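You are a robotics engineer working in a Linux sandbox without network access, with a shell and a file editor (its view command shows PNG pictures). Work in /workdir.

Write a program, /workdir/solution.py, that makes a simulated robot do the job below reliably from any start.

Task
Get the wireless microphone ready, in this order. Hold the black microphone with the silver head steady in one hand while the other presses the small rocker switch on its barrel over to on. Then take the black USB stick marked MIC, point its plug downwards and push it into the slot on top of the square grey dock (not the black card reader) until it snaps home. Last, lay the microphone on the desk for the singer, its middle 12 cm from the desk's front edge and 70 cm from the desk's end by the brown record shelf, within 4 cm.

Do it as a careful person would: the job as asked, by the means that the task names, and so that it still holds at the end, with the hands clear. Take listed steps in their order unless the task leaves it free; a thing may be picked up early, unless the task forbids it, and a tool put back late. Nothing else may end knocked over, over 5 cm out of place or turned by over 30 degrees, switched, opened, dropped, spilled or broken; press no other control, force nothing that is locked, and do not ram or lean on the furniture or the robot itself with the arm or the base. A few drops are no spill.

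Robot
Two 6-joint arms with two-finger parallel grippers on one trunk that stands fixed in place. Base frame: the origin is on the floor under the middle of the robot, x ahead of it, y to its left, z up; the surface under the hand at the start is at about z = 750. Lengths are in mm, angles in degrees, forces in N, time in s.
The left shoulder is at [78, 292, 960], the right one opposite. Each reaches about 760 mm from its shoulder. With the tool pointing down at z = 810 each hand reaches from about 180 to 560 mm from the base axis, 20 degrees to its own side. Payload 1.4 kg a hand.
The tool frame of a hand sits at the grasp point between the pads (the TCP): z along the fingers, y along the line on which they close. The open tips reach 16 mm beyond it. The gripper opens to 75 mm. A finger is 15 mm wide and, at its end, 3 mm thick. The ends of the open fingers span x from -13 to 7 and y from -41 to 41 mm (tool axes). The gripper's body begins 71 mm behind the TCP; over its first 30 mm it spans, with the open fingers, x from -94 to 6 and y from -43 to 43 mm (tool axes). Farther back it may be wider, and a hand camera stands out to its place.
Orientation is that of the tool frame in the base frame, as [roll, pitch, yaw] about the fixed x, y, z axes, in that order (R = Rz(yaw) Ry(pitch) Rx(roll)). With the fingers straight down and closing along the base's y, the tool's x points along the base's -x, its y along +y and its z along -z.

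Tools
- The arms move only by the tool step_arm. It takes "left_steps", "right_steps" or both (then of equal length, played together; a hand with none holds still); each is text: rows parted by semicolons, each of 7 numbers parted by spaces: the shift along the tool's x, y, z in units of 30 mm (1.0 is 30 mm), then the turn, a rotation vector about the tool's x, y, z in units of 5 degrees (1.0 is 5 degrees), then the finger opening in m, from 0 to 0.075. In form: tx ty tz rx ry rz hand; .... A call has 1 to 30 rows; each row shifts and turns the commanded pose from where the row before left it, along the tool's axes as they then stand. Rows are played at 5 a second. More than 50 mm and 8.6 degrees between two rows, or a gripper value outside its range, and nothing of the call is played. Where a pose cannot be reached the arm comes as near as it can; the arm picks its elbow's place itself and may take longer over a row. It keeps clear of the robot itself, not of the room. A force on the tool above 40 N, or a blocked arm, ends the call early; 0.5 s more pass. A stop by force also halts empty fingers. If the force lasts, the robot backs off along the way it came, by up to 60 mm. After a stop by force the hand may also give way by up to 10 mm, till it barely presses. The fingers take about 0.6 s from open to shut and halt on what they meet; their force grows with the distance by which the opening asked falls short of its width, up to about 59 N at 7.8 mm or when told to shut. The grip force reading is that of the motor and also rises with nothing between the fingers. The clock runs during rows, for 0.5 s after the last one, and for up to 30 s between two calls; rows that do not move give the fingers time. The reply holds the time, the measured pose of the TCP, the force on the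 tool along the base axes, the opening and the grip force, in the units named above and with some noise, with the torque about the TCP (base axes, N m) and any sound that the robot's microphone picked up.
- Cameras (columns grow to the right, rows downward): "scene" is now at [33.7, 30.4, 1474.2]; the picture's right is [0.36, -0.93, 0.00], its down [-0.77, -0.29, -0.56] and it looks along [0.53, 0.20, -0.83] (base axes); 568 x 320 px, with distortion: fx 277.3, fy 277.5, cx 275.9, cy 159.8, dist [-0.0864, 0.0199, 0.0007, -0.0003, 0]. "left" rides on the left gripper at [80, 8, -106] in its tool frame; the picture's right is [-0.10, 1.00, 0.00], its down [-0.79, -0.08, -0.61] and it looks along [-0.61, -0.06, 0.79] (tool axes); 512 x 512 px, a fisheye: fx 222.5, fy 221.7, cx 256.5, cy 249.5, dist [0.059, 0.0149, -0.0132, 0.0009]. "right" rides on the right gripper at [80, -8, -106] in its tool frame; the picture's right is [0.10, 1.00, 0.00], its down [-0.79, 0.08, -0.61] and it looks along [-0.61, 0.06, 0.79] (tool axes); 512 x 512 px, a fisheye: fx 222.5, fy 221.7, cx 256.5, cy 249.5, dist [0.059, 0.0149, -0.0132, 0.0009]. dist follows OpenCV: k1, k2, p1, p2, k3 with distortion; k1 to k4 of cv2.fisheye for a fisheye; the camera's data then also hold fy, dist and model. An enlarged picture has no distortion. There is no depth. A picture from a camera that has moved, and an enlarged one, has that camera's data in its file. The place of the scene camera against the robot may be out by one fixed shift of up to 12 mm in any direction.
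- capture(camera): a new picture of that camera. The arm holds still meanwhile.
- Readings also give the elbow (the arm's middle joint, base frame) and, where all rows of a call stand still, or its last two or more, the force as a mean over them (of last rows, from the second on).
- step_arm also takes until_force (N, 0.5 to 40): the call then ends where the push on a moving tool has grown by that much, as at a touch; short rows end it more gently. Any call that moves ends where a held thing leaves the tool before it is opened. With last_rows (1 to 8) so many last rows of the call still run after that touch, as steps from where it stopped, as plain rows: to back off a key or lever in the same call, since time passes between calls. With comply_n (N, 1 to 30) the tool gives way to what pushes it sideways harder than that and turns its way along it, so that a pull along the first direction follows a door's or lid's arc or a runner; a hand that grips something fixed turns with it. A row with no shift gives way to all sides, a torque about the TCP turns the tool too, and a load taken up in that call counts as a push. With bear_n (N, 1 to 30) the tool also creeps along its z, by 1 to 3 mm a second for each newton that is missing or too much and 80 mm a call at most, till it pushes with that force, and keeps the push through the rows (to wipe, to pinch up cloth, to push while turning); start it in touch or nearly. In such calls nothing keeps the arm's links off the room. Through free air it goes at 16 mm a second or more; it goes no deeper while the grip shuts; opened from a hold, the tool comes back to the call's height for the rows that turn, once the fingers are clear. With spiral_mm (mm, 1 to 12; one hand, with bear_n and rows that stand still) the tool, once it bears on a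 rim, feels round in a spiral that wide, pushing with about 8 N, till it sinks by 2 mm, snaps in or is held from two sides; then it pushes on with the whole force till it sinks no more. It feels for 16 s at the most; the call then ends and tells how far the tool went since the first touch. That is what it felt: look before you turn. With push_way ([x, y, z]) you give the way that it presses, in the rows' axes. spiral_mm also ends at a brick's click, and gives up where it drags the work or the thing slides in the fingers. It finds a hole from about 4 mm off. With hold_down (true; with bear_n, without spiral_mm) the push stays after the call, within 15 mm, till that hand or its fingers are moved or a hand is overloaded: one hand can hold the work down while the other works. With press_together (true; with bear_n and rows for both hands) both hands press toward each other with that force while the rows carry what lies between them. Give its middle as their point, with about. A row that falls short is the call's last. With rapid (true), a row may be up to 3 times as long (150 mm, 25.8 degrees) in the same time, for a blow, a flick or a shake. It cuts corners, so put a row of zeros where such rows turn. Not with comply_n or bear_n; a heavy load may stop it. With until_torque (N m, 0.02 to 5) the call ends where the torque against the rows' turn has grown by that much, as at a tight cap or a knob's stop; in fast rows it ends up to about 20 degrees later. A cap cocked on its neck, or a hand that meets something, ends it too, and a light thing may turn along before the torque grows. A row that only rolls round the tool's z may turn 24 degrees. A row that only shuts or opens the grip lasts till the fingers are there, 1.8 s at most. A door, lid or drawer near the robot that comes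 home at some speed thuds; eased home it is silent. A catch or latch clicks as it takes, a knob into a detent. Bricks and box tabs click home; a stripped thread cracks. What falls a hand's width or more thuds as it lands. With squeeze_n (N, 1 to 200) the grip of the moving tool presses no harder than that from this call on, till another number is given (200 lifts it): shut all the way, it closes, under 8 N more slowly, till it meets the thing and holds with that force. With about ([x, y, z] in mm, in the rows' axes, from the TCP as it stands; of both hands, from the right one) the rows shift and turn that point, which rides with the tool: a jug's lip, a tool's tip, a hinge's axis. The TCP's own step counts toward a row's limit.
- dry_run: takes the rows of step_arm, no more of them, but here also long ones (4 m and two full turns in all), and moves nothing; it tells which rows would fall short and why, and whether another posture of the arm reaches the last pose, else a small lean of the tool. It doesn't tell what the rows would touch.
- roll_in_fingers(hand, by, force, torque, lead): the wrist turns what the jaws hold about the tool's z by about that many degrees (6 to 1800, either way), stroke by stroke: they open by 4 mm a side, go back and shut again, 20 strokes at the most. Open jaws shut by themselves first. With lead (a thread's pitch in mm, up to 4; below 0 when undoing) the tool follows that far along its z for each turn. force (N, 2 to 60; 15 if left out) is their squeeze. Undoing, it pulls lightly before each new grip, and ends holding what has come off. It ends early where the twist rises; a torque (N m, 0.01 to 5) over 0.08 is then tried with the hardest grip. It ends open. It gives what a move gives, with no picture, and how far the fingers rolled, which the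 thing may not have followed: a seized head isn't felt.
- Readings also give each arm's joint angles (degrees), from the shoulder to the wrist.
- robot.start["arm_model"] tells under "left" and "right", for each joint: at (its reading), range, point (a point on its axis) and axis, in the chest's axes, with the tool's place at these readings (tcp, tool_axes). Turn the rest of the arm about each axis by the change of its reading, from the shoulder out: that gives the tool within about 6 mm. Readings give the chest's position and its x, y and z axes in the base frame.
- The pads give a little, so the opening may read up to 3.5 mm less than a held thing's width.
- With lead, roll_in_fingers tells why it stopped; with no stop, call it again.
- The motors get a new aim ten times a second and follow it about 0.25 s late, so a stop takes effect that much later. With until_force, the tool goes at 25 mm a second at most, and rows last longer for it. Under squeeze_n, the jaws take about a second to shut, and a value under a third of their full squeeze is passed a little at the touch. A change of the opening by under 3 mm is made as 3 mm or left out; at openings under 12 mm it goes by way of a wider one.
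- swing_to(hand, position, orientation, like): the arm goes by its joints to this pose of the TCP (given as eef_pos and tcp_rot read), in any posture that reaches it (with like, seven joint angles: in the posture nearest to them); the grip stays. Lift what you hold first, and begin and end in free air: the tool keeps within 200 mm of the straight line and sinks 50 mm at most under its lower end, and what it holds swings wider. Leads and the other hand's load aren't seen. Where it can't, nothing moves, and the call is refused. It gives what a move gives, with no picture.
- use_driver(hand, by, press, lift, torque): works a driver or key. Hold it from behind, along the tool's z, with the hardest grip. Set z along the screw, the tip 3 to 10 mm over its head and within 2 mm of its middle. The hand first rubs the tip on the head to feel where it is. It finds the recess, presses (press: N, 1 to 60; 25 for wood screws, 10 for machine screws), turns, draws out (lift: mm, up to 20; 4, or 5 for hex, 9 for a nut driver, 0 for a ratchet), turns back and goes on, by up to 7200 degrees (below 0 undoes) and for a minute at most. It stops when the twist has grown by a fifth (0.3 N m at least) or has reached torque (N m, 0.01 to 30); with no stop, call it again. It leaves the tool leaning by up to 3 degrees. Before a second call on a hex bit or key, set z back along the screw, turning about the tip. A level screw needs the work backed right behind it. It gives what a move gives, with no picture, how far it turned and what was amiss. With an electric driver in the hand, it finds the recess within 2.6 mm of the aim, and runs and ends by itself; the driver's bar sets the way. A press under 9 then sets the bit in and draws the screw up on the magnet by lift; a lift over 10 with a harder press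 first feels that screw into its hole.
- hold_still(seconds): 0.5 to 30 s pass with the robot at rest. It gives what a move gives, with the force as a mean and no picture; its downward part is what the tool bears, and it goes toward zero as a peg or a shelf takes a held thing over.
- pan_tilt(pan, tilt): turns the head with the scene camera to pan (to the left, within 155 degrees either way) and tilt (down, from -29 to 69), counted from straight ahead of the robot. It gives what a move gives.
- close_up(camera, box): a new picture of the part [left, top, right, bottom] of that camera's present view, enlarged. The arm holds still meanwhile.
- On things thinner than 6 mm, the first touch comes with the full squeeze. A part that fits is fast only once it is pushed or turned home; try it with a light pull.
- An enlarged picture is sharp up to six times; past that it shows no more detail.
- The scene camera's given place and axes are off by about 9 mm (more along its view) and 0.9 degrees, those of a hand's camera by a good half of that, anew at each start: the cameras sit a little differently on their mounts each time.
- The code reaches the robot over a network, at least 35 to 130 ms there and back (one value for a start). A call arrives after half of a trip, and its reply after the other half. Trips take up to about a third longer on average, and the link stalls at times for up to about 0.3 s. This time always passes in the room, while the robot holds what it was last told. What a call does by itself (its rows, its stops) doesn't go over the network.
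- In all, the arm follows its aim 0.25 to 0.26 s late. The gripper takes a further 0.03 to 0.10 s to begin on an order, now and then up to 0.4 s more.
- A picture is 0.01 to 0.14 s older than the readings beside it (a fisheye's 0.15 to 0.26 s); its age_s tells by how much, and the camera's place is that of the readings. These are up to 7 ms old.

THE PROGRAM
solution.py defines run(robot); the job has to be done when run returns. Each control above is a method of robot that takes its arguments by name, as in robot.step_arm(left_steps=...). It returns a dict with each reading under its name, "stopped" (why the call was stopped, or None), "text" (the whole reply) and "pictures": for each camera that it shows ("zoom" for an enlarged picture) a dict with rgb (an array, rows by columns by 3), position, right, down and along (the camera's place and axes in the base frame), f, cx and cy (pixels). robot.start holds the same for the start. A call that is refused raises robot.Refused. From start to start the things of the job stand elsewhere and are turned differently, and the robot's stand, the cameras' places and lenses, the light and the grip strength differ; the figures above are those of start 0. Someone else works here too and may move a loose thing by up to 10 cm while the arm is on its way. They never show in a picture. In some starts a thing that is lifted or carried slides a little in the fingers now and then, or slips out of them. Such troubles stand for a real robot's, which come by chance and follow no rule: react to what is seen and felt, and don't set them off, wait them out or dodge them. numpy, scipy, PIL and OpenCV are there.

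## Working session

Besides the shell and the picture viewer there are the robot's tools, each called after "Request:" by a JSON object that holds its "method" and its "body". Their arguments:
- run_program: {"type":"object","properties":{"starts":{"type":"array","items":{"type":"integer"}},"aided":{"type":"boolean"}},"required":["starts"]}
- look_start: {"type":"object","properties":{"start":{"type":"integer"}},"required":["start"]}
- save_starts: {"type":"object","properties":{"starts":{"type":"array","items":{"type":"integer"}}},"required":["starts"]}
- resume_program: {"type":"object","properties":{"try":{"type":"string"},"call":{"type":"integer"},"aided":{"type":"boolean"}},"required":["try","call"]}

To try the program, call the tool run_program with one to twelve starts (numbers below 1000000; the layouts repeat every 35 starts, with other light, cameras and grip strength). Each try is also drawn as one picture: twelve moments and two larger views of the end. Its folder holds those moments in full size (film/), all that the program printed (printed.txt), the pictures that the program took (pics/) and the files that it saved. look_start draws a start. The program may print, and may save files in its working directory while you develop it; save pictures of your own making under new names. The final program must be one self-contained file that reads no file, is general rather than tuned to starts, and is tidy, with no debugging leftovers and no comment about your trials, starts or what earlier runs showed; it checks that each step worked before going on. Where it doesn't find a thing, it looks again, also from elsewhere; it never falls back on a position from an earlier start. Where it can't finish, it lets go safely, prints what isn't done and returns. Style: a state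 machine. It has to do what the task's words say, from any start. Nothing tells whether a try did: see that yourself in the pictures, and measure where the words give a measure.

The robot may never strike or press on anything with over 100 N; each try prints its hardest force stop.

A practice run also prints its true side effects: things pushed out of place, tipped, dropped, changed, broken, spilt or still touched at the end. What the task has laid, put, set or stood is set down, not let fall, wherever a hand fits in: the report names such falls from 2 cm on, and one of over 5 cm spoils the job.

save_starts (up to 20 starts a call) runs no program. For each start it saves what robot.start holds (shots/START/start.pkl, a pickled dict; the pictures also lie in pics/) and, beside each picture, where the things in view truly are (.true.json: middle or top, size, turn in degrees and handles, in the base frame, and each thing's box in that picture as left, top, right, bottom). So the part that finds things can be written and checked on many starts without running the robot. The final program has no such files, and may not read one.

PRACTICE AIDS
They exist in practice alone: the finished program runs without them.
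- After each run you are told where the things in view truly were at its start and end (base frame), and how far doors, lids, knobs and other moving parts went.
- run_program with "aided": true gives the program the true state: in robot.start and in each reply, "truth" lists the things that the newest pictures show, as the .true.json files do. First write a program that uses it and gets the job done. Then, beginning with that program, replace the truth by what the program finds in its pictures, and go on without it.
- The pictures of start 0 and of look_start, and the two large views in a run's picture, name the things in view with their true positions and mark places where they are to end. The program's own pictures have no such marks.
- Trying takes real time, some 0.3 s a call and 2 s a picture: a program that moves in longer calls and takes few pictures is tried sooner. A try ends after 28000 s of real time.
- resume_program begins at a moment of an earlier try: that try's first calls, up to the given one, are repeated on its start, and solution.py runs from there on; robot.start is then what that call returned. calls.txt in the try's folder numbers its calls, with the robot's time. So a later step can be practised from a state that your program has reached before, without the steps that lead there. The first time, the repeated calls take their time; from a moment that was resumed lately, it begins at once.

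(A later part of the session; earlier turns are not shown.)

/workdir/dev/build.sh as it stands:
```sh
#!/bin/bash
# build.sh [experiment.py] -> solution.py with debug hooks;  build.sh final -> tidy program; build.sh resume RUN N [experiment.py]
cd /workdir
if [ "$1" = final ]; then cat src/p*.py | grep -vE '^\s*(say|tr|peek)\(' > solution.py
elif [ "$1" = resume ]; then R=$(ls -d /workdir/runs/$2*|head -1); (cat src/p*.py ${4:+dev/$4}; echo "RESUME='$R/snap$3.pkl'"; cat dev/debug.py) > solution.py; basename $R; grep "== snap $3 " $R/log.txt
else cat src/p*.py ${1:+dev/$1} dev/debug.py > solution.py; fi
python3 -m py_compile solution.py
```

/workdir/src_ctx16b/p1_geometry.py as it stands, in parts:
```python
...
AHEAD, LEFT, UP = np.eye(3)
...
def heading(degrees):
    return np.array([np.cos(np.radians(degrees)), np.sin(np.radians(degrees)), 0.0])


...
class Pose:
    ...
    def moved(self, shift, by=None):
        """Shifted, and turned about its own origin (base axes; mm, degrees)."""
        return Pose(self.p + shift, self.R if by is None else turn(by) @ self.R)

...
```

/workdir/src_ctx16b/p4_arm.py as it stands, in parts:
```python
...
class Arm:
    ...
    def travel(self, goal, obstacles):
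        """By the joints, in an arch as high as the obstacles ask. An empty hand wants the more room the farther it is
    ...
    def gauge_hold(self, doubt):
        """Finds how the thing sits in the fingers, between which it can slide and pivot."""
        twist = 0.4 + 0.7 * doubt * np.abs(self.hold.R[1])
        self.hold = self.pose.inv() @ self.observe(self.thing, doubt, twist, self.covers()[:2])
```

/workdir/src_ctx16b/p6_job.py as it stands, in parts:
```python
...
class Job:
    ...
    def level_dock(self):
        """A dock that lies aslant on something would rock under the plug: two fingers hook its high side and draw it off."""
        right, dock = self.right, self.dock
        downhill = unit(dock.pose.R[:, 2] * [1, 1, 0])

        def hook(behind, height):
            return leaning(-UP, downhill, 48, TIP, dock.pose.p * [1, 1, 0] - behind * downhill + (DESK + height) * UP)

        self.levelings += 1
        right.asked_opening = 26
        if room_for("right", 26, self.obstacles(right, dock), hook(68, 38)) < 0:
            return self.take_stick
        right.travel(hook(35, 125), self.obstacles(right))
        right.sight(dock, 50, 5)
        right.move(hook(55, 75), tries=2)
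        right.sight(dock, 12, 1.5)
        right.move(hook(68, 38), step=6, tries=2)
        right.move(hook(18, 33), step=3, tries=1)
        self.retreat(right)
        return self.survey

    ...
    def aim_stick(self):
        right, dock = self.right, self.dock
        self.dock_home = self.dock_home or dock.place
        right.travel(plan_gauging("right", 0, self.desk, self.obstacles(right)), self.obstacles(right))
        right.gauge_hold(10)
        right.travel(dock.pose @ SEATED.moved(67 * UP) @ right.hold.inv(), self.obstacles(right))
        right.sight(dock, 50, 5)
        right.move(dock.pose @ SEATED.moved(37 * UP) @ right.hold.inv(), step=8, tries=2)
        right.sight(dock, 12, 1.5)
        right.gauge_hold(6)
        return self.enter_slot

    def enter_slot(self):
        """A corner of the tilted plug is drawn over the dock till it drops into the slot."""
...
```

View /workdir/dev/v.png

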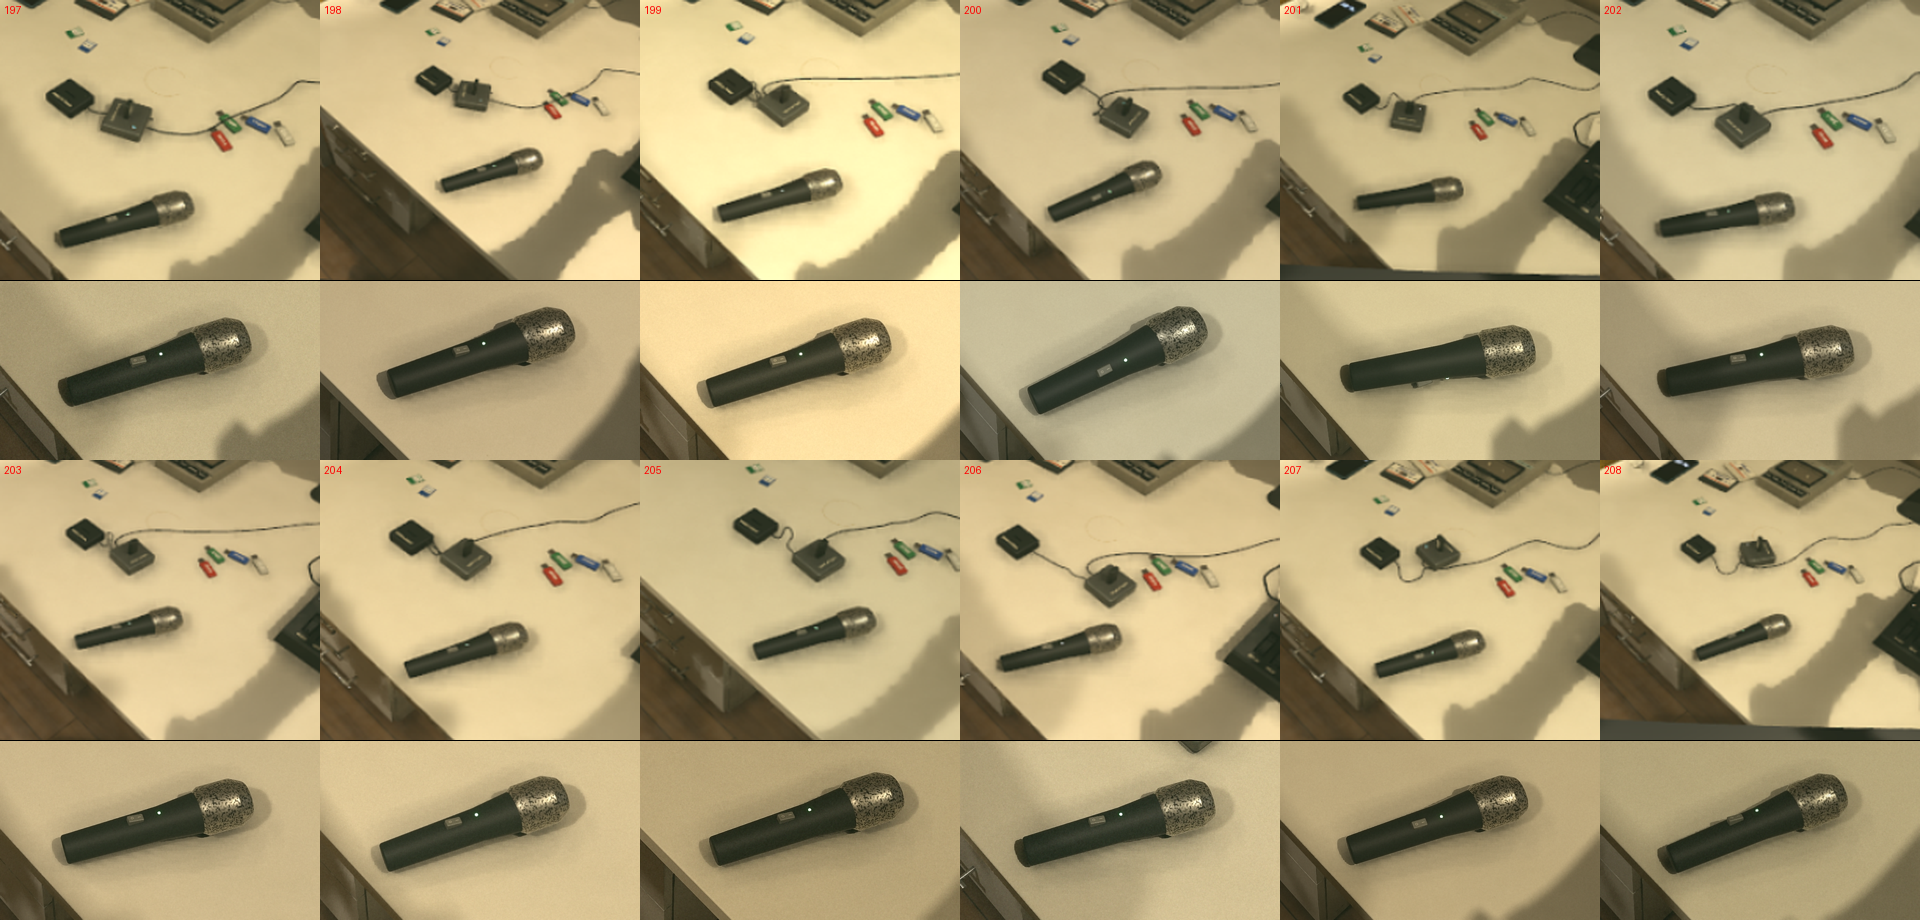

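```bash
cd /workdir; cat runs/0[7-9]*/printed.txt runs/1*/printed.txt 2>/dev/null | grep -vE '^(done|#|\s|T |==)' | sed -E 's/row [0-9]+/row N/' | cut -c1-130 | sort | uniq -c | sort -rn | head -30; cat dev/debug.py | head -80
```

```text
     30 take_mic: a move fell short: stopped in row N (left hand): the held thing left the tool; the commanded pose is now the measured on
     22 NOT done: lay the microphone at the singer's place
     15 NOT done: plug the MIC stick into the dock
     12 survey: a move fell short: out of reach
     12 recover: the left hand does not get where it is sent
      9 press_switch: the switch has not gone over
      9 offer_mic: the switch faces away
      9 NOT done: switch the microphone on
      7 offer_mic: a move fell short: stopped in row N (left hand): the held thing left the tool; the commanded pose is now the measured o
      4 roll_mic: the left hand has missed the microphone
      4 hand_over: the hands do not see each other
      4 enter_slot: the right arm cannot reach that far
      3 lay_mic: a move fell short: stopped in row N (left hand): the held thing left the tool; the commanded pose is now the measured one
      2 roll_mic: the left arm cannot reach that far
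      2 lay_back: the right hand has missed the green stick
      2 Traceback (most recent call last):
      2 NOT done: lay the blue stick back
      1 take_stick: a move fell short: stopped in row N (right hand): the held thing left the tool; the commanded pose is now the measured
      1 t: 417.8 left_eef_pos: [248.7, 465.9, 1024.6] left_tcp_rot:  None
      1 t: 401.5 left_eef_pos: [248.0, 467.4, 1028.6] left_tcp_rot:  None
      1 straighten: the right hand does not see the dock where it should be
      1 roll_mic: a move fell short: stopped in row N (left hand): the held thing left the tool; the commanded pose is now the measured on
      1 right swung reading-aim [ 1.4 -0.5  1.8] [-0.3 -0.1 -0.3] joints [ 0.2 -0.1 -0.4  0.3 -0.4  0.4]
      1 right from 1 reading-aim [-2.5  2.3 -1. ] [0.2 0.5 0.1] joints [ 0.3 -0.   0.3  0.2  0.1  0.3]
      1 right from 1 reading-aim [-14.1   1.1  14.9] [-1.7  5.2 -1. ] joints [ 1.5 -0.8 -3.3  8.7 -3.3  1.9]
      1 right from -1 reading-aim [-8.3 -3.7 14.8] [-2.4  4.6 -0.8] joints [ 1.1  0.  -4.1  7.9 -3.7  1.2]
      1 right from -1 reading-aim [ 2.  -1.  -2.2] [-0.4  0.1  0. ] joints [ 0.2  0.8 -0.1 -0.7 -0.4  0.1]
      1 push_home: a move fell short: stopped in row N (right hand): the arm was blocked; the commanded pose is now the measured one
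      1 press_switch: the switch faces away
      1 press_switch: a move fell short: stopped in row N (left hand): the held thing left the tool; the commanded pose is now the measure


# ================================================================ debug hooks (dev only)
import pickle, time
np.set_printoptions(precision=1, suppress=True, linewidth=200)
FITS, SHEET = [], []
def _name(shape): return {id(S.solids[0]):n for S,n in ((MIC,'mic'),(STICK,'stick'),(STICK_CLOSE,'stick'),(DOCK,'dock'),(SWITCH_OFF,'off'),(SWITCH_ON,'on'))}.get(id(shape.solids[0]),'other')
def _pic(v): return dict(rgb=v.rgb,position=v.eye,right=v.axes[0],down=v.axes[1],along=v.axes[2],f=v.focal[0],cx=v.centre[0],cy=v.centre[1])
def note(view,shape,pose,score,guess=None,covers=(),spread=None,radius=None):
    im=(255*(view.rgb[:,:,::-1]/255.)**0.7).astype(np.uint8)
    for u in view.project(pose@shape.edges(view,pose,4.0,covers)[0]):
        if view.shows(u): im[int(round(u[1])),int(round(u[0]))]=(0,0,255)
    cv2.putText(im,f'{len(FITS)} {_name(shape)} {score:.2f} t{LINK[0].readings["t"]:.0f}',(4,20),0,0.7,(255,255,0),2)
    cv2.imwrite(f'fit{len(FITS):02d}.png',im)
    g=guess or pose
    FITS.append(dict(name=_name(shape),pic=_pic(view),pose=(pose.p,pose.R),guess=(g.p,g.R),covers=list(covers),spread=spread,radius=radius,score=score,t=LINK[0].readings['t'],readings={k:v for k,v in LINK[0].readings.items() if k not in('pictures','truth','arm_model')}))
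    if guess is not None: LOG.write(f'   fit {len(FITS)-1} {_name(shape)} {score:.2f} {guess.way_to(pose)[0]} {guess.way_to(pose)[1]}\n')
LOG=open('log.txt','w',buffering=1); LINK=[None]
_locate,_find_switch=locate,find_switch
def locate(view,shape,guess,spread,radius,covers=(),**k):
    pose,score=_locate(view,shape,guess,spread,radius,covers,**k)
    if view.rgb.shape[0]==512: note(view,shape,pose,score,guess,covers,spread,radius)
    return pose,score
def find_switch(view,mic,state,covers,span):
    r=_find_switch(view,mic,state,covers,span); note(view,state,*r,mic); return r
_call=Link.call
def _logged(self,control,**a):
    LINK[0]=self; r=_call(self,control,**a); self.count=getattr(self,'count',0)+1
    if 'truth' in r: self.truth={**getattr(self,'truth',{}),**{t['name']:t for t in r['truth']}}
    seen=self.__dict__.setdefault('seen',{})
    for t in r.get('truth',()):
        if t['name'] in('wireless microphone','microphone receiver','usb dock') and np.linalg.norm(np.array(t['centre'])-seen.get(t['name'],0))>(4 if t['name']=='usb dock' else 8):
            seen[t['name']]=np.array(t['centre']); LOG.write(f"   T {t['name'].split()[-1]} {[int(x) for x in t['centre']]} yaw {t['yaw']} tilt {t.get('tilt')}\n")
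    if 'left_eef_pos' in r and control!='hold_still':
        std=('eef_pos','tcp_rot','ft_force','moment','_opening','finger_force','joint angles','elbow','chest','head pan','joints allow','mean force')
        extra=[l for l in r['text'].split('\n') if not any(k in l[:30] for k in std) and not l.startswith('t:')]
        h='left' if 'left_steps' in a else 'right'; o={k:v for k,v in a.items() if 'steps' not in k}
        LOG.write(f"{self.count} {r['t']:.1f} {h[0]} n{a.get(h+'_steps','').count(';')+1} {o or ''} {r[h+'_eef_pos']} {r[h+'_tcp_rot']} F{r[h+'_ft_force']} o{r[h+'_opening']}/{r[h+'_finger_force']} {extra or ''}\n")
    return r
Link.call=_logged
def tr(job,tag,cam='left'):
    link=job.link
    if 'truth' not in link.robot.start: return
    link.call('capture',camera=cam); t=link.truth; m,s=t['wireless microphone'],t.get('microphone switch'); a=s['axis']; p=job.mic.pose
    say(tag,'true',m['centre'],'tilt',m['tilt'],'roll',round(np.degrees(np.arcsin(a[2]/np.linalg.norm(a)))),'yaw',round(bearing(a))-90,'sw',s['centre'],s['now'],'| believed',p.p,'pitch',round(np.degrees(np.arcsin(p.R[2,0]))),'roll',round(roll_of(p)),'yaw',round(bearing(p.R[:,0])),'sw',p@SWITCH)
peek=note
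def say(*a): LOG.write('# '+' '.join(str(x) for x in a)+'\n')
_G=globals(); SNAPS=[0]
class _P(pickle.Pickler):
    def persistent_id(self,o):
        if o is self.robot: return 'robot'
        if isinstance(o,(type,Shape,Balls)):
            for k,v in _G.items():
                if v is o and k[0]!='_' and k not in('Rotation',): return k
class _U(pickle.Unpickler):
    def persistent_load(self,k): return self.robot if k=='robot' else _G[k]
def _wrap(name):
    f=getattr(Job,name)
    def g(self):
        if not (RESUME and SNAPS[0]==0):
            with open(f'snap{SNAPS[0]}.pkl','wb') as fh: p=_P(fh); p.robot=self.link.robot; p.dump((self,name))
        LOG.write(f'== snap {SNAPS[0]} {name} call {getattr(self.link,"count",0)} t {self.link.readings["t"]}\n'); SNAPS[0]+=1
        try: return f(self)
        except Setback as e: LOG.write(f'!! {name}: {e}\n'); raise
    g.__name__=name; setattr(Job,name,g)
RESUME=globals().get('RESUME')
if 'Job' in _G:
    _names=[n for n in Job.__dict__ if n[0]!='_']
    for _n in _names[_names.index('clear_hands'):]:
        if hasattr(Job.__dict__[_n],'__code__') and Job.__dict__[_n].__code__.co_argcount==1: _wrap(_n)
    if RESUME:
        def _init(self,robot):
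            with open(RESUME,'rb') as fh: u=_U(fh); u.robot=robot; job,name=u.load()
            self.__dict__.update(job.__dict__); self.link.__dict__.setdefault('slips',set()); self.link.readings=robot.start if 'left_eef_pos' in robot.start else self.link.readings; LINK[0]=self.link
            self.clear_hands=lambda: (self.__dict__.pop('clear_hands'),getattr(self,globals().get('GOTO') or name))[1]
        Job.__init__=_init
_run=run
def run(robot):
    try: _run(robot)
    finally: pickle.dump(FITS,open('fits.pkl','wb'))
```

```bash
cd /workdir && cp -r src src_ctx17a && python3 - <<'EOF'
p='/workdir/src/p6_job.py'
s=open(p).read()
old="""        right, dock = self.right, self.dock
        self.dock_home = self.dock_home or dock.place
        right.travel(plan_gauging"""
new="""        right, dock = self.right, self.dock
        right.travel(plan_gauging"""
assert old in s; s=s.replace(old,new)
old="""        right.gauge_hold(6)
        return self.enter_slot
"""
new="""        right.gauge_hold(6)
        self.dock_home = self.dock_home or dock.place
        return self.enter_slot
"""
assert s.count(old)==1; s=s.replace(old,new)
open(p,'w').write(s)
EOF
cat > dev/e100.py <<'EOF'


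# ---- experiment: each thing's believed place is shifted once, as if it had been moved after it was seen
def _disturb(state, which, key):
    f = getattr(Job, state)
    def g(self):
        done = self.__dict__.setdefault('disturbed', set())
        tag = key(self)
        if tag not in done:
            done.add(tag)
            dice = self.__dict__.setdefault('dice', np.random.default_rng(int(self.link.robot.start['pictures']['scene']['rgb'].sum())))
            thing = getattr(self, which)
            shift, by = dice.uniform(30, 100) * heading(dice.uniform(0, 360)), dice.choice([0, 1]) * dice.uniform(-25, 25)
            thing.place = thing.place.moved(shift, by * UP)
            print('disturbed', tag, np.round(shift), round(by))
        return f(self)
    g.__name__ = state
    setattr(Job, state, g)
_disturb('take_mic', 'mic', lambda job: f'mic{int(job.plugged)}')
_disturb('take_stick', 'stick', lambda job: 'stick')
_disturb('aim_stick', 'dock', lambda job: 'dock')
EOF
dev/build.sh e100.py
```

```text
(no output)
```

Request:
{"method": "run_program", "body": {"starts": [1051,1054,1058,1063,1069,1074,1077,1080]}}

```text
start 1051: the program ran to its end; ended at 474 s after 285 calls; force stops 0; side effects: none; picture: runs/101_start1051/film.png
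truly, at the start (base frame, mm): wireless microphone middle [593.0, 101.0, 772.0], turned -135.0 degrees; usb dock middle [623.0, -89.0, 764.0], turned 133.0 degrees; desk front top [209.0, -350.0, 750.0], turned -135.0 degrees; microphone receiver middle [481.0, -14.0, 754.0], turned -135.0 degrees; pitch wheel middle [453.0, -403.0, 790.0], turned to -0.0 degrees (shut -40.0, open 40.0); volume slider middle [409.0, -447.0, 813.0], slid to 22.0 (shut 0.0, open 44.0); modulation wheel middle [432.0, -425.0, 790.0], turned to -0.0 degrees (shut 0.0, open 80.0)
truly, at the end (base frame, mm): wireless microphone middle [428.0, -87.0, 772.0], turned -152.0 degrees; microphone switch middle [428.0, -63.0, 786.0], turned to 10.0 degrees (shut -10.0, open 10.0); usb dock middle [624.0, -90.0, 764.0], turned 135.0 degrees; desk front top [209.0, -350.0, 750.0], turned -135.0 degrees; first octave b key middle [289.0, -584.0, 799.0], turned to -0.0 degrees (shut 0.0, open 3.0); first octave a key middle [308.0, -566.0, 799.0], turned to -0.0 degrees (shut 0.0, open 3.0); first octave g key middle [326.0, -547.0, 799.0], turned to -0.0 degrees (shut 0.0, open 3.0); second octave c key middle [277.0, -598.0, 799.0], turned to -0.0 degrees (shut 0.0, open 3.0); first octave f key middle [342.0, -528.0, 799.0], turned to -0.0 degrees (shut 0.0, open 3.0); second octave d key middle [260.0, -618.0, 799.0], turned to -0.0 degrees (shut 0.0, open 3.0); first octave a sharp key middle [321.0, -599.0, 804.0], turned to -0.0 degrees (shut 0.0, open 3.0); first octave g sharp key middle [340.0, -579.0, 804.0], turned to -0.0 degrees (shut 0.0, open 3.0); first octave e key middle [357.0, -515.0, 799.0], turned to -0.0 degrees (shut 0.0, open 3.0); first octave f sharp key middle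 [359.0, -559.0, 804.0], turned to -0.0 degrees (shut 0.0, open 3.0); second octave c sharp key middle [292.0, -629.0, 804.0], turned to -0.0 degrees (shut 0.0, open 3.0); second octave e key middle [241.0, -636.0, 799.0], turned to -0.0 degrees (shut 0.0, open 3.0)
truly, parts that move: pitch wheel turns from -40 (shut) to 40 (open) degrees: -0 at the start, -0 to -0 on the way, -0 at the end; volume slider slides from 0 (shut) to 44 (open) mm: 22 at the start, 22 to 22 on the way, 22 at the end; modulation wheel turns from 0 (shut) to 80 (open) degrees: -0 at the start, -0 to -0 on the way, -0 at the end; first octave a key turns from 0 (shut) to 3 (open) degrees: -0 at the start, -0 to -0 on the way, -0 at the end; first octave b key turns from 0 (shut) to 3 (open) degrees: -0 at the start, -0 to -0 on the way, -0 at the end; first octave g key turns from 0 (shut) to 3 (open) degrees: -0 at the start, -0 to -0 on the way, -0 at the end; second octave c key turns from 0 (shut) to 3 (open) degrees: -0 at the start, -0 to -0 on the way, -0 at the end; first octave f key turns from 0 (shut) to 3 (open) degrees: -0 at the start, -0 to -0 on the way, -0 at the end
disturbed mic0 [-90.   4.   0.] 0
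take_mic: the left hand does not see the microphone where it should be
disturbed stick [-12. -65.   0.] 0
take_stick: the right hand does not see the MIC stick where it should be
disturbed dock [-30.  37.   0.] 22
aim_stick: the right hand does not see the dock where it should be
disturbed mic1 [ 2. 63.  0.] 0
take_mic: a move fell short: stopped in row 9 (left hand): the held thing left the tool; the commanded pose is now the measured one
done: switch the microphone on
done: plug the MIC stick into the dock
done: lay the microphone at the singer's place

start 1054: the program ran to its end; ended at 362 s after 210 calls; force stops 0; side effects: none; picture: runs/101_start1054/film.png
truly, at the start (base frame, mm): wireless microphone middle [557.0, 137.0, 772.0], turned -135.0 degrees; microphone switch middle [552.0, 159.0, 787.0], turned to -10.0 degrees (shut -10.0, open 10.0); usb dock middle [635.0, -47.0, 767.0], turned 106.0 degrees; desk front top [173.0, -315.0, 750.0], turned -135.0 degrees; pitch wheel middle [417.0, -368.0, 790.0], turned to -0.0 degrees (shut -40.0, open 40.0); modulation wheel middle [396.0, -389.0, 790.0], turned to -0.0 degrees (shut 0.0, open 80.0); volume slider middle [374.0, -412.0, 813.0], slid to 22.0 (shut 0.0, open 44.0); octave down button middle [461.0, -409.0, 807.0], slid to -0.0 (shut 0.0, open 2.0); octave up button middle [440.0, -431.0, 807.0], slid to -0.0 (shut 0.0, open 2.0); first octave c key middle [358.0, -442.0, 799.0], turned to -0.0 degrees (shut 0.0, open 3.0); midi keyboard power switch middle [418.0, -454.0, 808.0], turned to 10.0 degrees (shut -10.0, open 10.0); first octave d key middle [341.0, -462.0, 799.0], turned to -0.0 degrees (shut 0.0, open 3.0); first octave c sharp key middle [373.0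, -473.0, 804.0], turned to -0.0 degrees (shut 0.0, open 3.0); first octave e key middle [322.0, -480.0, 799.0], turned to -0.0 degrees (shut 0.0, open 3.0); first octave d sharp key middle [353.0, -494.0, 804.0], turned to -0.0 degrees (shut 0.0, open 3.0); first octave f key middle [307.0, -493.0, 799.0], turned to -0.0 degrees (shut 0.0, open 3.0)
truly, at the end (base frame, mm): wireless microphone middle [388.0, -60.0, 772.0], turned -134.0 degrees; microphone switch middle [381.0, -37.0, 787.0], turned to 10.0 degrees (shut -10.0, open 10.0); usb dock middle [637.0, -52.0, 767.0], turned 103.0 degrees; desk front top [173.0, -315.0, 750.0], turned -135.0 degrees; first octave b key middle [254.0, -548.0, 799.0], turned to -0.0 degrees (shut 0.0, open 3.0); first octave a key middle [273.0, -531.0, 799.0], turned to -0.0 degrees (shut 0.0, open 3.0); second octave c key middle [242.0, -563.0, 799.0], turned to -0.0 degrees (shut 0.0, open 3.0); first octave g key middle [291.0, -512.0, 799.0], turned to -0.0 degrees (shut 0.0, open 3.0); first octave a sharp key middle [286.0, -564.0, 804.0], turned to -0.0 degrees (shut 0.0, open 3.0); second octave d key middle [224.0, -583.0, 799.0], turned to -0.0 degrees (shut 0.0, open 3.0); first octave g sharp key middle [305.0, -544.0, 804.0], turned to -0.0 degrees (shut 0.0, open 3.0); second octave c sharp key middle [257.0, -594.0, 804.0], turned to -0.0 degrees (shut 0.0, open 3.0); first octave f key middle [307.0, -493.0, 799.0], turned to -0.0 degrees (shut 0.0, open 3.0); second octave e key middle [205.0, -601.0, 799.0], turned to -0.0 degrees (shut 0.0, open 3.0); first octave f sharp key middle [324.0, -524.0, 804.0], turned to -0.0 degrees (shut 0.0, open 3.0); second octave d sharp key middle [237.0, -615.0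, 804.0], turned to -0.0 degrees (shut 0.0, open 3.0)
truly, parts that move: microphone switch turns from -10 (shut) to 10 (open) degrees: -10 at the start, -10 to 10 on the way, 10 at the end; pitch wheel turns from -40 (shut) to 40 (open) degrees: -0 at the start, -0 to -0 on the way, -0 at the end; modulation wheel turns from 0 (shut) to 80 (open) degrees: -0 at the start, -0 to -0 on the way, -0 at the end; volume slider slides from 0 (shut) to 44 (open) mm: 22 at the start, 22 to 22 on the way, 22 at the end; octave down button slides from 0 (shut) to 2 (open) mm: -0 at the start, -0 to -0 on the way, -0 at the end; octave up button slides from 0 (shut) to 2 (open) mm: -0 at the start, -0 to -0 on the way, -0 at the end; first octave c key turns from 0 (shut) to 3 (open) degrees: -0 at the start, -0 to -0 on the way, -0 at the end; midi keyboard power switch turns from -10 (shut) to 10 (open) degrees: 10 at the start, 10 to 10 on the way, 10 at the end
disturbed mic0 [22. 39.  0.] -3
disturbed stick [ 9. 33.  0.] 0
disturbed dock [-23. -24.   0.] 0
disturbed mic1 [-92.  11.   0.] 0
take_mic: the left hand does not see the microphone where it should be
done: switch the microphone on
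done: plug the MIC stick into the dock
done: lay the microphone at the singer's place

start 1058: the program ran to its end; ended at 504 s after 304 calls; force stops 0; side effects: none; picture: runs/101_start1058/film.png
truly, at the start (base frame, mm): wireless microphone middle [557.0, 66.0, 772.0], turned -135.0 degrees; usb dock middle [612.0, -121.0, 767.0], turned 176.0 degrees; desk front top [173.0, -385.0, 750.0], turned -135.0 degrees; microphone receiver middle [445.0, -49.0, 754.0], turned -135.0 degrees; pitch wheel middle [417.0, -438.0, 790.0], turned to -0.0 degrees (shut -40.0, open 40.0); volume slider middle [374.0, -482.0, 813.0], slid to 22.0 (shut 0.0, open 44.0); modulation wheel middle [396.0, -460.0, 790.0], turned to -0.0 degrees (shut 0.0, open 80.0)
truly, at the end (base frame, mm): wireless microphone middle [393.0, -131.0, 772.0], turned -136.0 degrees; microphone switch middle [388.0, -109.0, 787.0], turned to 10.0 degrees (shut -10.0, open 10.0); usb dock middle [615.0, -119.0, 767.0], turned 175.0 degrees; desk front top [173.0, -385.0, 750.0], turned -135.0 degrees; first octave f key middle [307.0, -563.0, 799.0], turned to -0.0 degrees (shut 0.0, open 3.0); first octave g key middle [291.0, -583.0, 799.0], turned to -0.0 degrees (shut 0.0, open 3.0); first octave e key middle [322.0, -550.0, 799.0], turned to -0.0 degrees (shut 0.0, open 3.0); first octave a key middle [273.0, -601.0, 799.0], turned to -0.0 degrees (shut 0.0, open 3.0); first octave d key middle [341.0, -532.0, 799.0], turned to -0.0 degrees (shut 0.0, open 3.0); first octave b key middle [254.0, -619.0, 799.0], turned to -0.0 degrees (shut 0.0, open 3.0); volume slider middle [374.0, -482.0, 813.0], slid to 22.0 (shut 0.0, open 44.0); first octave f sharp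 key middle [324.0, -595.0, 804.0], turned to -0.0 degrees (shut 0.0, open 3.0); first octave c key middle [358.0, -513.0, 799.0], turned to -0.0 degrees (shut 0.0, open 3.0); first octave g sharp key middle [305.0, -615.0, 804.0], turned to -0.0 degrees (shut 0.0, open 3.0); first octave d sharp key middle [353.0, -564.0, 804.0], turned to -0.0 degrees (shut 0.0, open 3.0); second octave c key middle [242.0, -634.0, 799.0], turned to -0.0 degrees (shut 0.0, open 3.0)
truly, parts that move: pitch wheel turns from -40 (shut) to 40 (open) degrees: -0 at the start, -0 to -0 on the way, -0 at the end; volume slider slides from 0 (shut) to 44 (open) mm: 22 at the start, 22 to 22 on the way, 22 at the end; modulation wheel turns from 0 (shut) to 80 (open) degrees: -0 at the start, -0 to -0 on the way, -0 at the end; first octave f key turns from 0 (shut) to 3 (open) degrees: -0 at the start, -0 to -0 on the way, -0 at the end; first octave g key turns from 0 (shut) to 3 (open) degrees: -0 at the start, -0 to -0 on the way, -0 at the end; first octave e key turns from 0 (shut) to 3 (open) degrees: -0 at the start, -0 to -0 on the way, -0 at the end; first octave a key turns from 0 (shut) to 3 (open) degrees: -0 at the start, -0 to -0 on the way, -0 at the end; first octave d key turns from 0 (shut) to 3 (open) degrees: -0 at the start, -0 to -0 on the way, -0 at the end
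disturbed mic0 [30.  2.  0.] 0
take_mic: a move fell short: stopped in row 6 (left hand): the held thing left the tool; the commanded pose is now the measured one
disturbed stick [-20.  78.   0.] 22
take_stick: the left hand does not see the MIC stick where it should be
disturbed dock [-82. -40.   0.] 4
aim_stick: the right hand does not see the dock where it should be
disturbed mic1 [-33. -19.   0.] 12
take_mic: the left hand does not see the microphone where it should be
done: switch the microphone on
done: plug the MIC stick into the dock
done: lay the microphone at the singer's place

start 1063: the program ran to its end; ended at 423 s after 256 calls; force stops 0; side effects: none; picture: runs/101_start1063/film.png
truly, at the start (base frame, mm): wireless microphone middle [522.0, 30.0, 772.0], turned -135.0 degrees; usb dock middle [593.0, -175.0, 766.0], turned 63.0 degrees; microphone receiver middle [410.0, -85.0, 754.0], turned -135.0 degrees; pitch wheel middle [382.0, -474.0, 790.0], turned to -0.0 degrees (shut -40.0, open 40.0); usb stick middle [545.0, -310.0, 754.0], turned -65.0 degrees; modulation wheel middle [361.0, -495.0, 790.0], turned to -0.0 degrees (shut 0.0, open 80.0); volume slider middle [338.0, -518.0, 813.0], slid to 22.0 (shut 0.0, open 44.0); octave down button middle [425.0, -515.0, 807.0], slid to -0.0 (shut 0.0, open 2.0); usb stick middle [585.0, -330.0, 754.0], turned -57.0 degrees; first octave c key middle [322.0, -548.0, 799.0], turned to -0.0 degrees (shut 0.0, open 3.0); octave up button middle [405.0, -537.0, 807.0], slid to -0.0 (shut 0.0, open 2.0); card reader middle [622.0, -56.0, 763.0], turned -135.0 degrees
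truly, at the end (base frame, mm): wireless microphone middle [373.0, -156.0, 772.0], turned -136.0 degrees; microphone switch middle [368.0, -133.0, 787.0], turned to 10.0 degrees (shut -10.0, open 10.0); usb dock middle [593.0, -171.0, 766.0], turned 66.0 degrees; desk front top [138.0, -421.0, 750.0], turned -135.0 degrees; volume slider middle [338.0, -518.0, 813.0], slid to 22.0 (shut 0.0, open 44.0); first octave d key middle [305.0, -568.0, 799.0], turned to -0.0 degrees (shut 0.0, open 3.0); first octave e key middle [286.0, -586.0, 799.0], turned to -0.0 degrees (shut 0.0, open 3.0); first octave c key middle [322.0, -548.0, 799.0], turned to -0.0 degrees (shut 0.0, open 3.0); first octave f key middle [272.0, -599.0, 799.0], turned to -0.0 degrees (shut 0.0, open 3.0); first octave g key middle [255.0, -618.0, 799.0], turned to -0.0 degrees (shut 0.0, open 3.0); first octave d sharp key middle [318.0, -600.0, 804.0], turned to -0.0 degrees (shut 0.0, open 3.0); first octave c sharp key middle [338.0, -579.0, 804.0], turned to -0.0 degrees (shut 0.0, open 3.0); first octave f sharp key middle [289.0, -630.0, 804.0], turned to -0.0 degrees (shut 0.0, open 3.0); first octave a key middle [237.0, -637.0, 799.0], turned to -0.0 degrees (shut 0.0, open 3.0); modulation wheel middle [361.0, -495.0, 790.0], turned to -0.0 degrees (shut 0.0, open 80.0); first octave g sharp key middle [270.0, -650.0, 804.0], turned to -0.0 degrees (shut 0.0, open 3.0)
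truly, parts that move: pitch wheel turns from -40 (shut) to 40 (open) degrees: -0 at the start, -0 to -0 on the way, -0 at the end; modulation wheel turns from 0 (shut) to 80 (open) degrees: -0 at the start, -0 to -0 on the way, -0 at the end; volume slider slides from 0 (shut) to 44 (open) mm: 22 at the start, 22 to 22 on the way, 22 at the end; octave down button slides from 0 (shut) to 2 (open) mm: -0 at the start, -0 to -0 on the way, -0 at the end; first octave c key turns from 0 (shut) to 3 (open) degrees: -0 at the start, -0 to -0 on the way, -0 at the end; octave up button slides from 0 (shut) to 2 (open) mm: -0 at the start, -0 to -0 on the way, -0 at the end; first octave d key turns from 0 (shut) to 3 (open) degrees: -0 at the start, -0 to -0 on the way, -0 at the end; first octave e key turns from 0 (shut) to 3 (open) degrees: -0 at the start, -0 to -0 on the way, -0 at the end
disturbed mic0 [-39.  13.   0.] 0
disturbed stick [-20. -75.   0.] 0
take_stick: the right hand does not see the MIC stick where it should be
disturbed dock [ -5. -41.   0.] -3
disturbed mic1 [  7. -85.   0.] 0
take_mic: the left hand does not see the microphone where it should be
done: switch the microphone on
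done: plug the MIC stick into the dock
done: lay the microphone at the singer's place

start 1069: the program ran to its end; ended at 401 s after 255 calls; force stops 0; side effects: none; picture: runs/101_start1069/film.png
truly, at the start (base frame, mm): wireless microphone middle [522.0, 172.0, 772.0], turned -135.0 degrees; microphone switch middle [516.0, 195.0, 787.0], turned to -10.0 degrees (shut -10.0, open 10.0); usb dock middle [574.0, -12.0, 766.0], turned 177.0 degrees; pitch wheel middle [382.0, -332.0, 790.0], turned to -0.0 degrees (shut -40.0, open 40.0); octave down button middle [425.0, -374.0, 807.0], slid to -0.0 (shut 0.0, open 2.0); modulation wheel middle [361.0, -354.0, 790.0], turned to -0.0 degrees (shut 0.0, open 80.0); volume slider middle [338.0, -376.0, 813.0], slid to 22.0 (shut 0.0, open 44.0); octave up button middle [405.0, -396.0, 807.0], slid to -0.0 (shut 0.0, open 2.0); midi keyboard power switch middle [382.0, -419.0, 808.0], turned to 10.0 degrees (shut -10.0, open 10.0); first octave c key middle [322.0, -407.0, 799.0], turned to -0.0 degrees (shut 0.0, open 3.0); first octave c sharp key middle [338.0, -438.0, 804.0], turned to -0.0 degrees (shut 0.0, open 3.0); first octave d key middle [305.0, -426.0, 799.0], turned to -0.0 degrees (shut 0.0, open 3.0); first octave d sharp key middle [318.0, -458.0, 804.0], turned to -0.0 degrees (shut 0.0, open 3.0); first octave e key middle [286.0, -444.0, 799.0], turned to -0.0 degrees (shut 0.0, open 3.0); usb stick middle [561.0, -280.0, 754.0], turned -73.0 degrees; first octave f key middle [272.0, -457.0, 799.0], turned to -0.0 degrees (shut 0.0, open 3.0)
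truly, at the end (base frame, mm): wireless microphone middle [365.0, -16.0, 772.0], turned -137.0 degrees; microphone switch middle [360.0, 6.0, 787.0], turned to 10.0 degrees (shut -10.0, open 10.0); usb dock middle [574.0, -14.0, 766.0], turned 177.0 degrees; first octave a sharp key middle [251.0, -528.0, 804.0], turned to -0.0 degrees (shut 0.0, open 3.0); first octave g sharp key middle [270.0, -508.0, 804.0], turned to -0.0 degrees (shut 0.0, open 3.0); first octave b key middle [219.0, -513.0, 799.0], turned to -0.0 degrees (shut 0.0, open 3.0); first octave a key middle [237.0, -495.0, 799.0], turned to -0.0 degrees (shut 0.0, open 3.0); second octave c sharp key middle [222.0, -559.0, 804.0], turned to -0.0 degrees (shut 0.0, open 3.0); second octave c key middle [206.0, -528.0, 799.0], turned to -0.0 degrees (shut 0.0, open 3.0); first octave g key middle [255.0, -477.0, 799.0], turned to -0.0 degrees (shut 0.0, open 3.0); first octave f sharp key middle [289.0, -489.0, 804.0], turned to -0.0 degrees (shut 0.0, open 3.0); second octave d key middle [189.0, -548.0, 799.0], turned to -0.0 degrees (shut 0.0, open 3.0); second octave d sharp key middle [202.0, -579.0, 804.0], turned to -0.0 degrees (shut 0.0, open 3.0); first octave f key middle [272.0, -457.0, 799.0], turned to -0.0 degrees (shut 0.0, open 3.0); second octave e key middle [170.0, -566.0, 799.0], turned to -0.0 degrees (shut 0.0, open 3.0); first octave e key middle [286.0, -444.0, 799.0], turned to -0.0 degrees (shut 0.0, open 3.0)
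truly, parts that move: microphone switch turns from -10 (shut) to 10 (open) degrees: -10 at the start, -10 to 10 on the way, 10 at the end; pitch wheel turns from -40 (shut) to 40 (open) degrees: -0 at the start, -0 to -0 on the way, -0 at the end; octave down button slides from 0 (shut) to 2 (open) mm: -0 at the start, -0 to -0 on the way, -0 at the end; modulation wheel turns from 0 (shut) to 80 (open) degrees: -0 at the start, -0 to -0 on the way, -0 at the end; volume slider slides from 0 (shut) to 44 (open) mm: 22 at the start, 22 to 22 on the way, 22 at the end; octave up button slides from 0 (shut) to 2 (open) mm: -0 at the start, -0 to -0 on the way, -0 at the end; midi keyboard power switch turns from -10 (shut) to 10 (open) degrees: 10 at the start, 10 to 10 on the way, 10 at the end; first octave c key turns from 0 (shut) to 3 (open) degrees: -0 at the start, -0 to -0 on the way, -0 at the end
disturbed mic0 [-62.  14.   0.] -13
take_mic: the left hand does not see the microphone where it should be
disturbed stick [-52.  -6.   0.] 4
disturbed dock [  9. -81.   0.] 0
disturbed mic1 [-74. -54.   0.] 0
take_mic: the left hand does not see the microphone where it should be
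done: switch the microphone on
done: plug the MIC stick into the dock
done: lay the microphone at the singer's place

start 1074: the program ran to its end; ended at 424 s after 250 calls; force stops 0; side effects: none; picture: runs/101_start1074/film.png
truly, at the start (base frame, mm): wireless microphone middle [522.0, 101.0, 772.0], turned -135.0 degrees; usb dock middle [578.0, -81.0, 764.0], turned -47.0 degrees; microphone receiver middle [410.0, -14.0, 754.0], turned -135.0 degrees; pitch wheel middle [382.0, -403.0, 790.0], turned to -0.0 degrees (shut -40.0, open 40.0); volume slider middle [338.0, -447.0, 813.0], slid to 22.0 (shut 0.0, open 44.0); modulation wheel middle [361.0, -425.0, 790.0], turned to -0.0 degrees (shut 0.0, open 80.0); usb stick middle [545.0, -240.0, 754.0], turned -65.0 degrees; octave down button middle [425.0, -445.0, 807.0], slid to -0.0 (shut 0.0, open 2.0); first octave c key middle [322.0, -477.0, 799.0], turned to -0.0 degrees (shut 0.0, open 3.0)
truly, at the end (base frame, mm): wireless microphone middle [371.0, -86.0, 772.0], turned -125.0 degrees; microphone switch middle [362.0, -65.0, 787.0], turned to 10.0 degrees (shut -10.0, open 10.0); usb dock middle [578.0, -84.0, 764.0], turned -46.0 degrees; first octave f key middle [272.0, -528.0, 799.0], turned to -0.0 degrees (shut 0.0, open 3.0); first octave g key middle [255.0, -547.0, 799.0], turned to -0.0 degrees (shut 0.0, open 3.0); first octave e key middle [286.0, -515.0, 799.0], turned to -0.0 degrees (shut 0.0, open 3.0); first octave a key middle [237.0, -566.0, 799.0], turned to -0.0 degrees (shut 0.0, open 3.0); first octave f sharp key middle [289.0, -559.0, 804.0], turned to -0.0 degrees (shut 0.0, open 3.0); first octave g sharp key middle [270.0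, -579.0, 804.0], turned to -0.0 degrees (shut 0.0, open 3.0); first octave d key middle [305.0, -497.0, 799.0], turned to -0.0 degrees (shut 0.0, open 3.0); first octave b key middle [219.0, -584.0, 799.0], turned to -0.0 degrees (shut 0.0, open 3.0); first octave d sharp key middle [318.0, -529.0, 804.0], turned to -0.0 degrees (shut 0.0, open 3.0); first octave a sharp key middle [251.0, -599.0, 804.0], turned to -0.0 degrees (shut 0.0, open 3.0); volume slider middle [338.0, -447.0, 813.0], slid to 22.0 (shut 0.0, open 44.0); second octave c key middle [206.0, -598.0, 799.0], turned to -0.0 degrees (shut 0.0, open 3.0); first octave c key middle [322.0, -477.0, 799.0], turned to -0.0 degrees (shut 0.0, open 3.0)
truly, parts that move: pitch wheel turns from -40 (shut) to 40 (open) degrees: -0 at the start, -0 to -0 on the way, -0 at the end; volume slider slides from 0 (shut) to 44 (open) mm: 22 at the start, 22 to 22 on the way, 22 at the end; modulation wheel turns from 0 (shut) to 80 (open) degrees: -0 at the start, -0 to -0 on the way, -0 at the end; octave down button slides from 0 (shut) to 2 (open) mm: -0 at the start, -0 to -0 on the way, -0 at the end; first octave c key turns from 0 (shut) to 3 (open) degrees: -0 at the start, -0 to -0 on the way, -0 at the end; first octave f key turns from 0 (shut) to 3 (open) degrees: -0 at the start, -0 to -0 on the way, -0 at the end; first octave g key turns from 0 (shut) to 3 (open) degrees: -0 at the start, -0 to -0 on the way, -0 at the end; first octave e key turns from 0 (shut) to 3 (open) degrees: -0 at the start, -0 to -0 on the way, -0 at the end
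disturbed mic0 [ 56. -74.   0.] 15
take_mic: the left hand does not see the microphone where it should be
disturbed stick [-43.  23.   0.] 0
disturbed dock [-74.  39.   0.] -22
aim_stick: the right hand does not see the dock where it should be
disturbed mic1 [ 8. 61.  0.] 0
done: switch the microphone on
done: plug the MIC stick into the dock
done: lay the microphone at the singer's place

start 1077: the program ran to its end; ended at 452 s after 278 calls; force stops 0; side effects: none; picture: runs/101_start1077/film.png
truly, at the start (base frame, mm): wireless microphone middle [487.0, 137.0, 772.0], turned -135.0 degrees; microphone switch middle [481.0, 159.0, 787.0], turned to -10.0 degrees (shut -10.0, open 10.0); usb dock middle [523.0, -71.0, 764.0], turned -141.0 degrees; pitch wheel middle [347.0, -368.0, 790.0], turned to -0.0 degrees (shut -40.0, open 40.0); octave down button middle [390.0, -409.0, 807.0], slid to -0.0 (shut 0.0, open 2.0); modulation wheel middle [326.0, -389.0, 790.0], turned to -0.0 degrees (shut 0.0, open 80.0); octave up button middle [369.0, -431.0, 807.0], slid to -0.0 (shut 0.0, open 2.0); volume slider middle [303.0, -412.0, 813.0], slid to 22.0 (shut 0.0, open 44.0); usb stick middle [526.0, -316.0, 754.0], turned -73.0 degrees; midi keyboard power switch middle [347.0, -454.0, 808.0], turned to 10.0 degrees (shut -10.0, open 10.0); usb stick middle [510.0, -204.0, 754.0], turned -65.0 degrees; usb stick middle [546.0, -270.0, 754.0], turned -35.0 degrees; first octave c key middle [287.0, -442.0, 799.0], turned to -0.0 degrees (shut 0.0, open 3.0); usb stick middle [550.0, -224.0, 754.0], turned -57.0 degrees; first octave c sharp key middle [302.0, -473.0, 804.0], turned to -0.0 degrees (shut 0.0, open 3.0); first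 octave d key middle [270.0, -462.0, 799.0], turned to -0.0 degrees (shut 0.0, open 3.0)
truly, at the end (base frame, mm): wireless microphone middle [352.0, -40.0, 772.0], turned -136.0 degrees; microphone switch middle [346.0, -18.0, 787.0], turned to 10.0 degrees (shut -10.0, open 10.0); usb dock middle [526.0, -72.0, 764.0], turned -140.0 degrees; first octave f sharp key middle [253.0, -524.0, 804.0], turned to -0.0 degrees (shut 0.0, open 3.0); first octave d sharp key middle [282.0, -494.0, 804.0], turned to -0.0 degrees (shut 0.0, open 3.0); first octave f key middle [236.0, -493.0, 799.0], turned to -0.0 degrees (shut 0.0, open 3.0); first octave e key middle [251.0, -480.0, 799.0], turned to -0.0 degrees (shut 0.0, open 3.0); first octave g sharp key middle [234.0, -544.0, 804.0], turned to -0.0 degrees (shut 0.0, open 3.0); first octave g key middle [220.0, -512.0, 799.0], turned to -0.0 degrees (shut 0.0, open 3.0); first octave d key middle [270.0, -462.0, 799.0], turned to -0.0 degrees (shut 0.0, open 3.0); first octave c sharp key middle [302.0, -473.0, 804.0], turned to -0.0 degrees (shut 0.0, open 3.0); first octave a key middle [202.0, -531.0, 799.0], turned to -0.0 degrees (shut 0.0, open 3.0); first octave a sharp key middle [215.0, -564.0, 804.0], turned to -0.0 degrees (shut 0.0, open 3.0); volume slider middle [303.0, -412.0, 813.0], slid to 22.0 (shut 0.0, open 44.0); first octave c key middle [287.0, -442.0, 799.0], turned to -0.0 degrees (shut 0.0, open 3.0); first octave b key middle [183.0, -548.0, 799.0], turned to -0.0 degrees (shut 0.0, open 3.0)
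truly, parts that move: microphone switch turns from -10 (shut) to 10 (open) degrees: -10 at the start, -10 to 10 on the way, 10 at the end; pitch wheel turns from -40 (shut) to 40 (open) degrees: -0 at the start, -0 to -0 on the way, -0 at the end; octave down button slides from 0 (shut) to 2 (open) mm: -0 at the start, -0 to -0 on the way, -0 at the end; modulation wheel turns from 0 (shut) to 80 (open) degrees: -0 at the start, -0 to -0 on the way, -0 at the end; octave up button slides from 0 (shut) to 2 (open) mm: -0 at the start, -0 to -0 on the way, -0 at the end; volume slider slides from 0 (shut) to 44 (open) mm: 22 at the start, 22 to 22 on the way, 22 at the end; midi keyboard power switch turns from -10 (shut) to 10 (open) degrees: 10 at the start, 10 to 10 on the way, 10 at the end; first octave c key turns from 0 (shut) to 3 (open) degrees: -0 at the start, -0 to -0 on the way, -0 at the end
disturbed mic0 [ 32. -85.   0.] -19
take_mic: the left hand does not see the microphone where it should be
disturbed stick [ 41. -32.   0.] -14
disturbed dock [-88.  15.   0.] 0
aim_stick: the right hand does not see the dock where it should be
disturbed mic1 [-81. -18.   0.] -23
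take_mic: the left hand does not see the microphone where it should be
done: switch the microphone on
done: plug the MIC stick into the dock
done: lay the microphone at the singer's place

start 1080: the program ran to its end; ended at 469 s after 282 calls; force stops 0; side effects: none; picture: runs/101_start1080/film.png
truly, at the start (base frame, mm): wireless microphone middle [557.0, 66.0, 772.0], turned -135.0 degrees; microphone switch middle [552.0, 89.0, 787.0], turned to -10.0 degrees (shut -10.0, open 10.0); usb dock middle [574.0, -134.0, 765.0], turned -52.0 degrees; desk front top [173.0, -385.0, 750.0], turned -135.0 degrees; pitch wheel middle [417.0, -438.0, 790.0], turned to -0.0 degrees (shut -40.0, open 40.0); modulation wheel middle [396.0, -460.0, 790.0], turned to -0.0 degrees (shut 0.0, open 80.0); volume slider middle [374.0, -482.0, 813.0], slid to 22.0 (shut 0.0, open 44.0); octave down button middle [461.0, -480.0, 807.0], slid to -0.0 (shut 0.0, open 2.0); octave up button middle [440.0, -502.0, 807.0], slid to -0.0 (shut 0.0, open 2.0); usb stick middle [580.0, -275.0, 754.0], turned -65.0 degrees; first octave c key middle [358.0, -513.0, 799.0], turned to -0.0 degrees (shut 0.0, open 3.0); midi keyboard power switch middle [418.0, -525.0, 808.0], turned to 10.0 degrees (shut -10.0, open 10.0); usb stick middle [597.0, -386.0, 754.0], turned -73.0 degrees; first octave d key middle [341.0, -532.0, 799.0], turned to -0.0 degrees (shut 0.0, open 3.0); first octave c sharp key middle [373.0, -544.0, 804.0], turned to -0.0 degrees (shut 0.0, open 3.0); usb stick middle [620.0, -295.0, 754.0], turned -57.0 degrees
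truly, at the end (base frame, mm): wireless microphone middle [398.0, -115.0, 772.0], turned -134.0 degrees; microphone switch middle [392.0, -92.0, 787.0], turned to 10.0 degrees (shut -10.0, open 10.0); usb dock middle [568.0, -130.0, 764.0], turned -53.0 degrees; desk front top [173.0, -385.0, 750.0], turned -135.0 degrees; first octave f key middle [307.0, -563.0, 799.0], turned to -0.0 degrees (shut 0.0, open 3.0); first octave g key middle [291.0, -583.0, 799.0], turned to -0.0 degrees (shut 0.0, open 3.0); first octave e key middle [322.0, -550.0, 799.0], turned to -0.0 degrees (shut 0.0, open 3.0); first octave a key middle [273.0, -601.0, 799.0], turned to -0.0 degrees (shut 0.0, open 3.0); first octave b key middle [254.0, -619.0, 799.0], turned to -0.0 degrees (shut 0.0, open 3.0); first octave d key middle [341.0, -532.0, 799.0], turned to -0.0 degrees (shut 0.0, open 3.0); first octave f sharp key middle [324.0, -595.0, 804.0], turned to -0.0 degrees (shut 0.0, open 3.0); first octave g sharp key middle [305.0, -615.0, 804.0], turned to -0.0 degrees (shut 0.0, open 3.0); volume slider middle [374.0, -482.0, 813.0], slid to 22.0 (shut 0.0, open 44.0); second octave c key middle [242.0, -634.0, 799.0], turned to -0.0 degrees (shut 0.0, open 3.0); first octave c key middle [358.0, -513.0, 799.0], turned to -0.0 degrees (shut 0.0, open 3.0); first octave d sharp key middle [353.0, -564.0, 804.0], turned to -0.0 degrees (shut 0.0, open 3.0)
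truly, parts that move: microphone switch turns from -10 (shut) to 10 (open) degrees: -10 at the start, -10 to 10 on the way, 10 at the end; pitch wheel turns from -40 (shut) to 40 (open) degrees: -0 at the start, -0 to -0 on the way, -0 at the end; modulation wheel turns from 0 (shut) to 80 (open) degrees: -0 at the start, -0 to -0 on the way, -0 at the end; volume slider slides from 0 (shut) to 44 (open) mm: 22 at the start, 22 to 22 on the way, 22 at the end; octave down button slides from 0 (shut) to 2 (open) mm: -0 at the start, -0 to -0 on the way, -0 at the end; octave up button slides from 0 (shut) to 2 (open) mm: -0 at the start, -0 to -0 on the way, -0 at the end; first octave c key turns from 0 (shut) to 3 (open) degrees: -0 at the start, -0 to -0 on the way, -0 at the end; midi keyboard power switch turns from -10 (shut) to 10 (open) degrees: 10 at the start, 10 to 10 on the way, 10 at the end
disturbed mic0 [-19.  24.   0.] -20
take_mic: the left hand does not see the microphone where it should be
disturbed stick [ 39. -26.   0.] 0
disturbed dock [-46.  53.   0.] 4
disturbed mic1 [58. 71.  0.] 0
take_mic: the left hand does not see the microphone where it should be
done: switch the microphone on
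done: plug the MIC stick into the dock
done: lay the microphone at the singer's place
```

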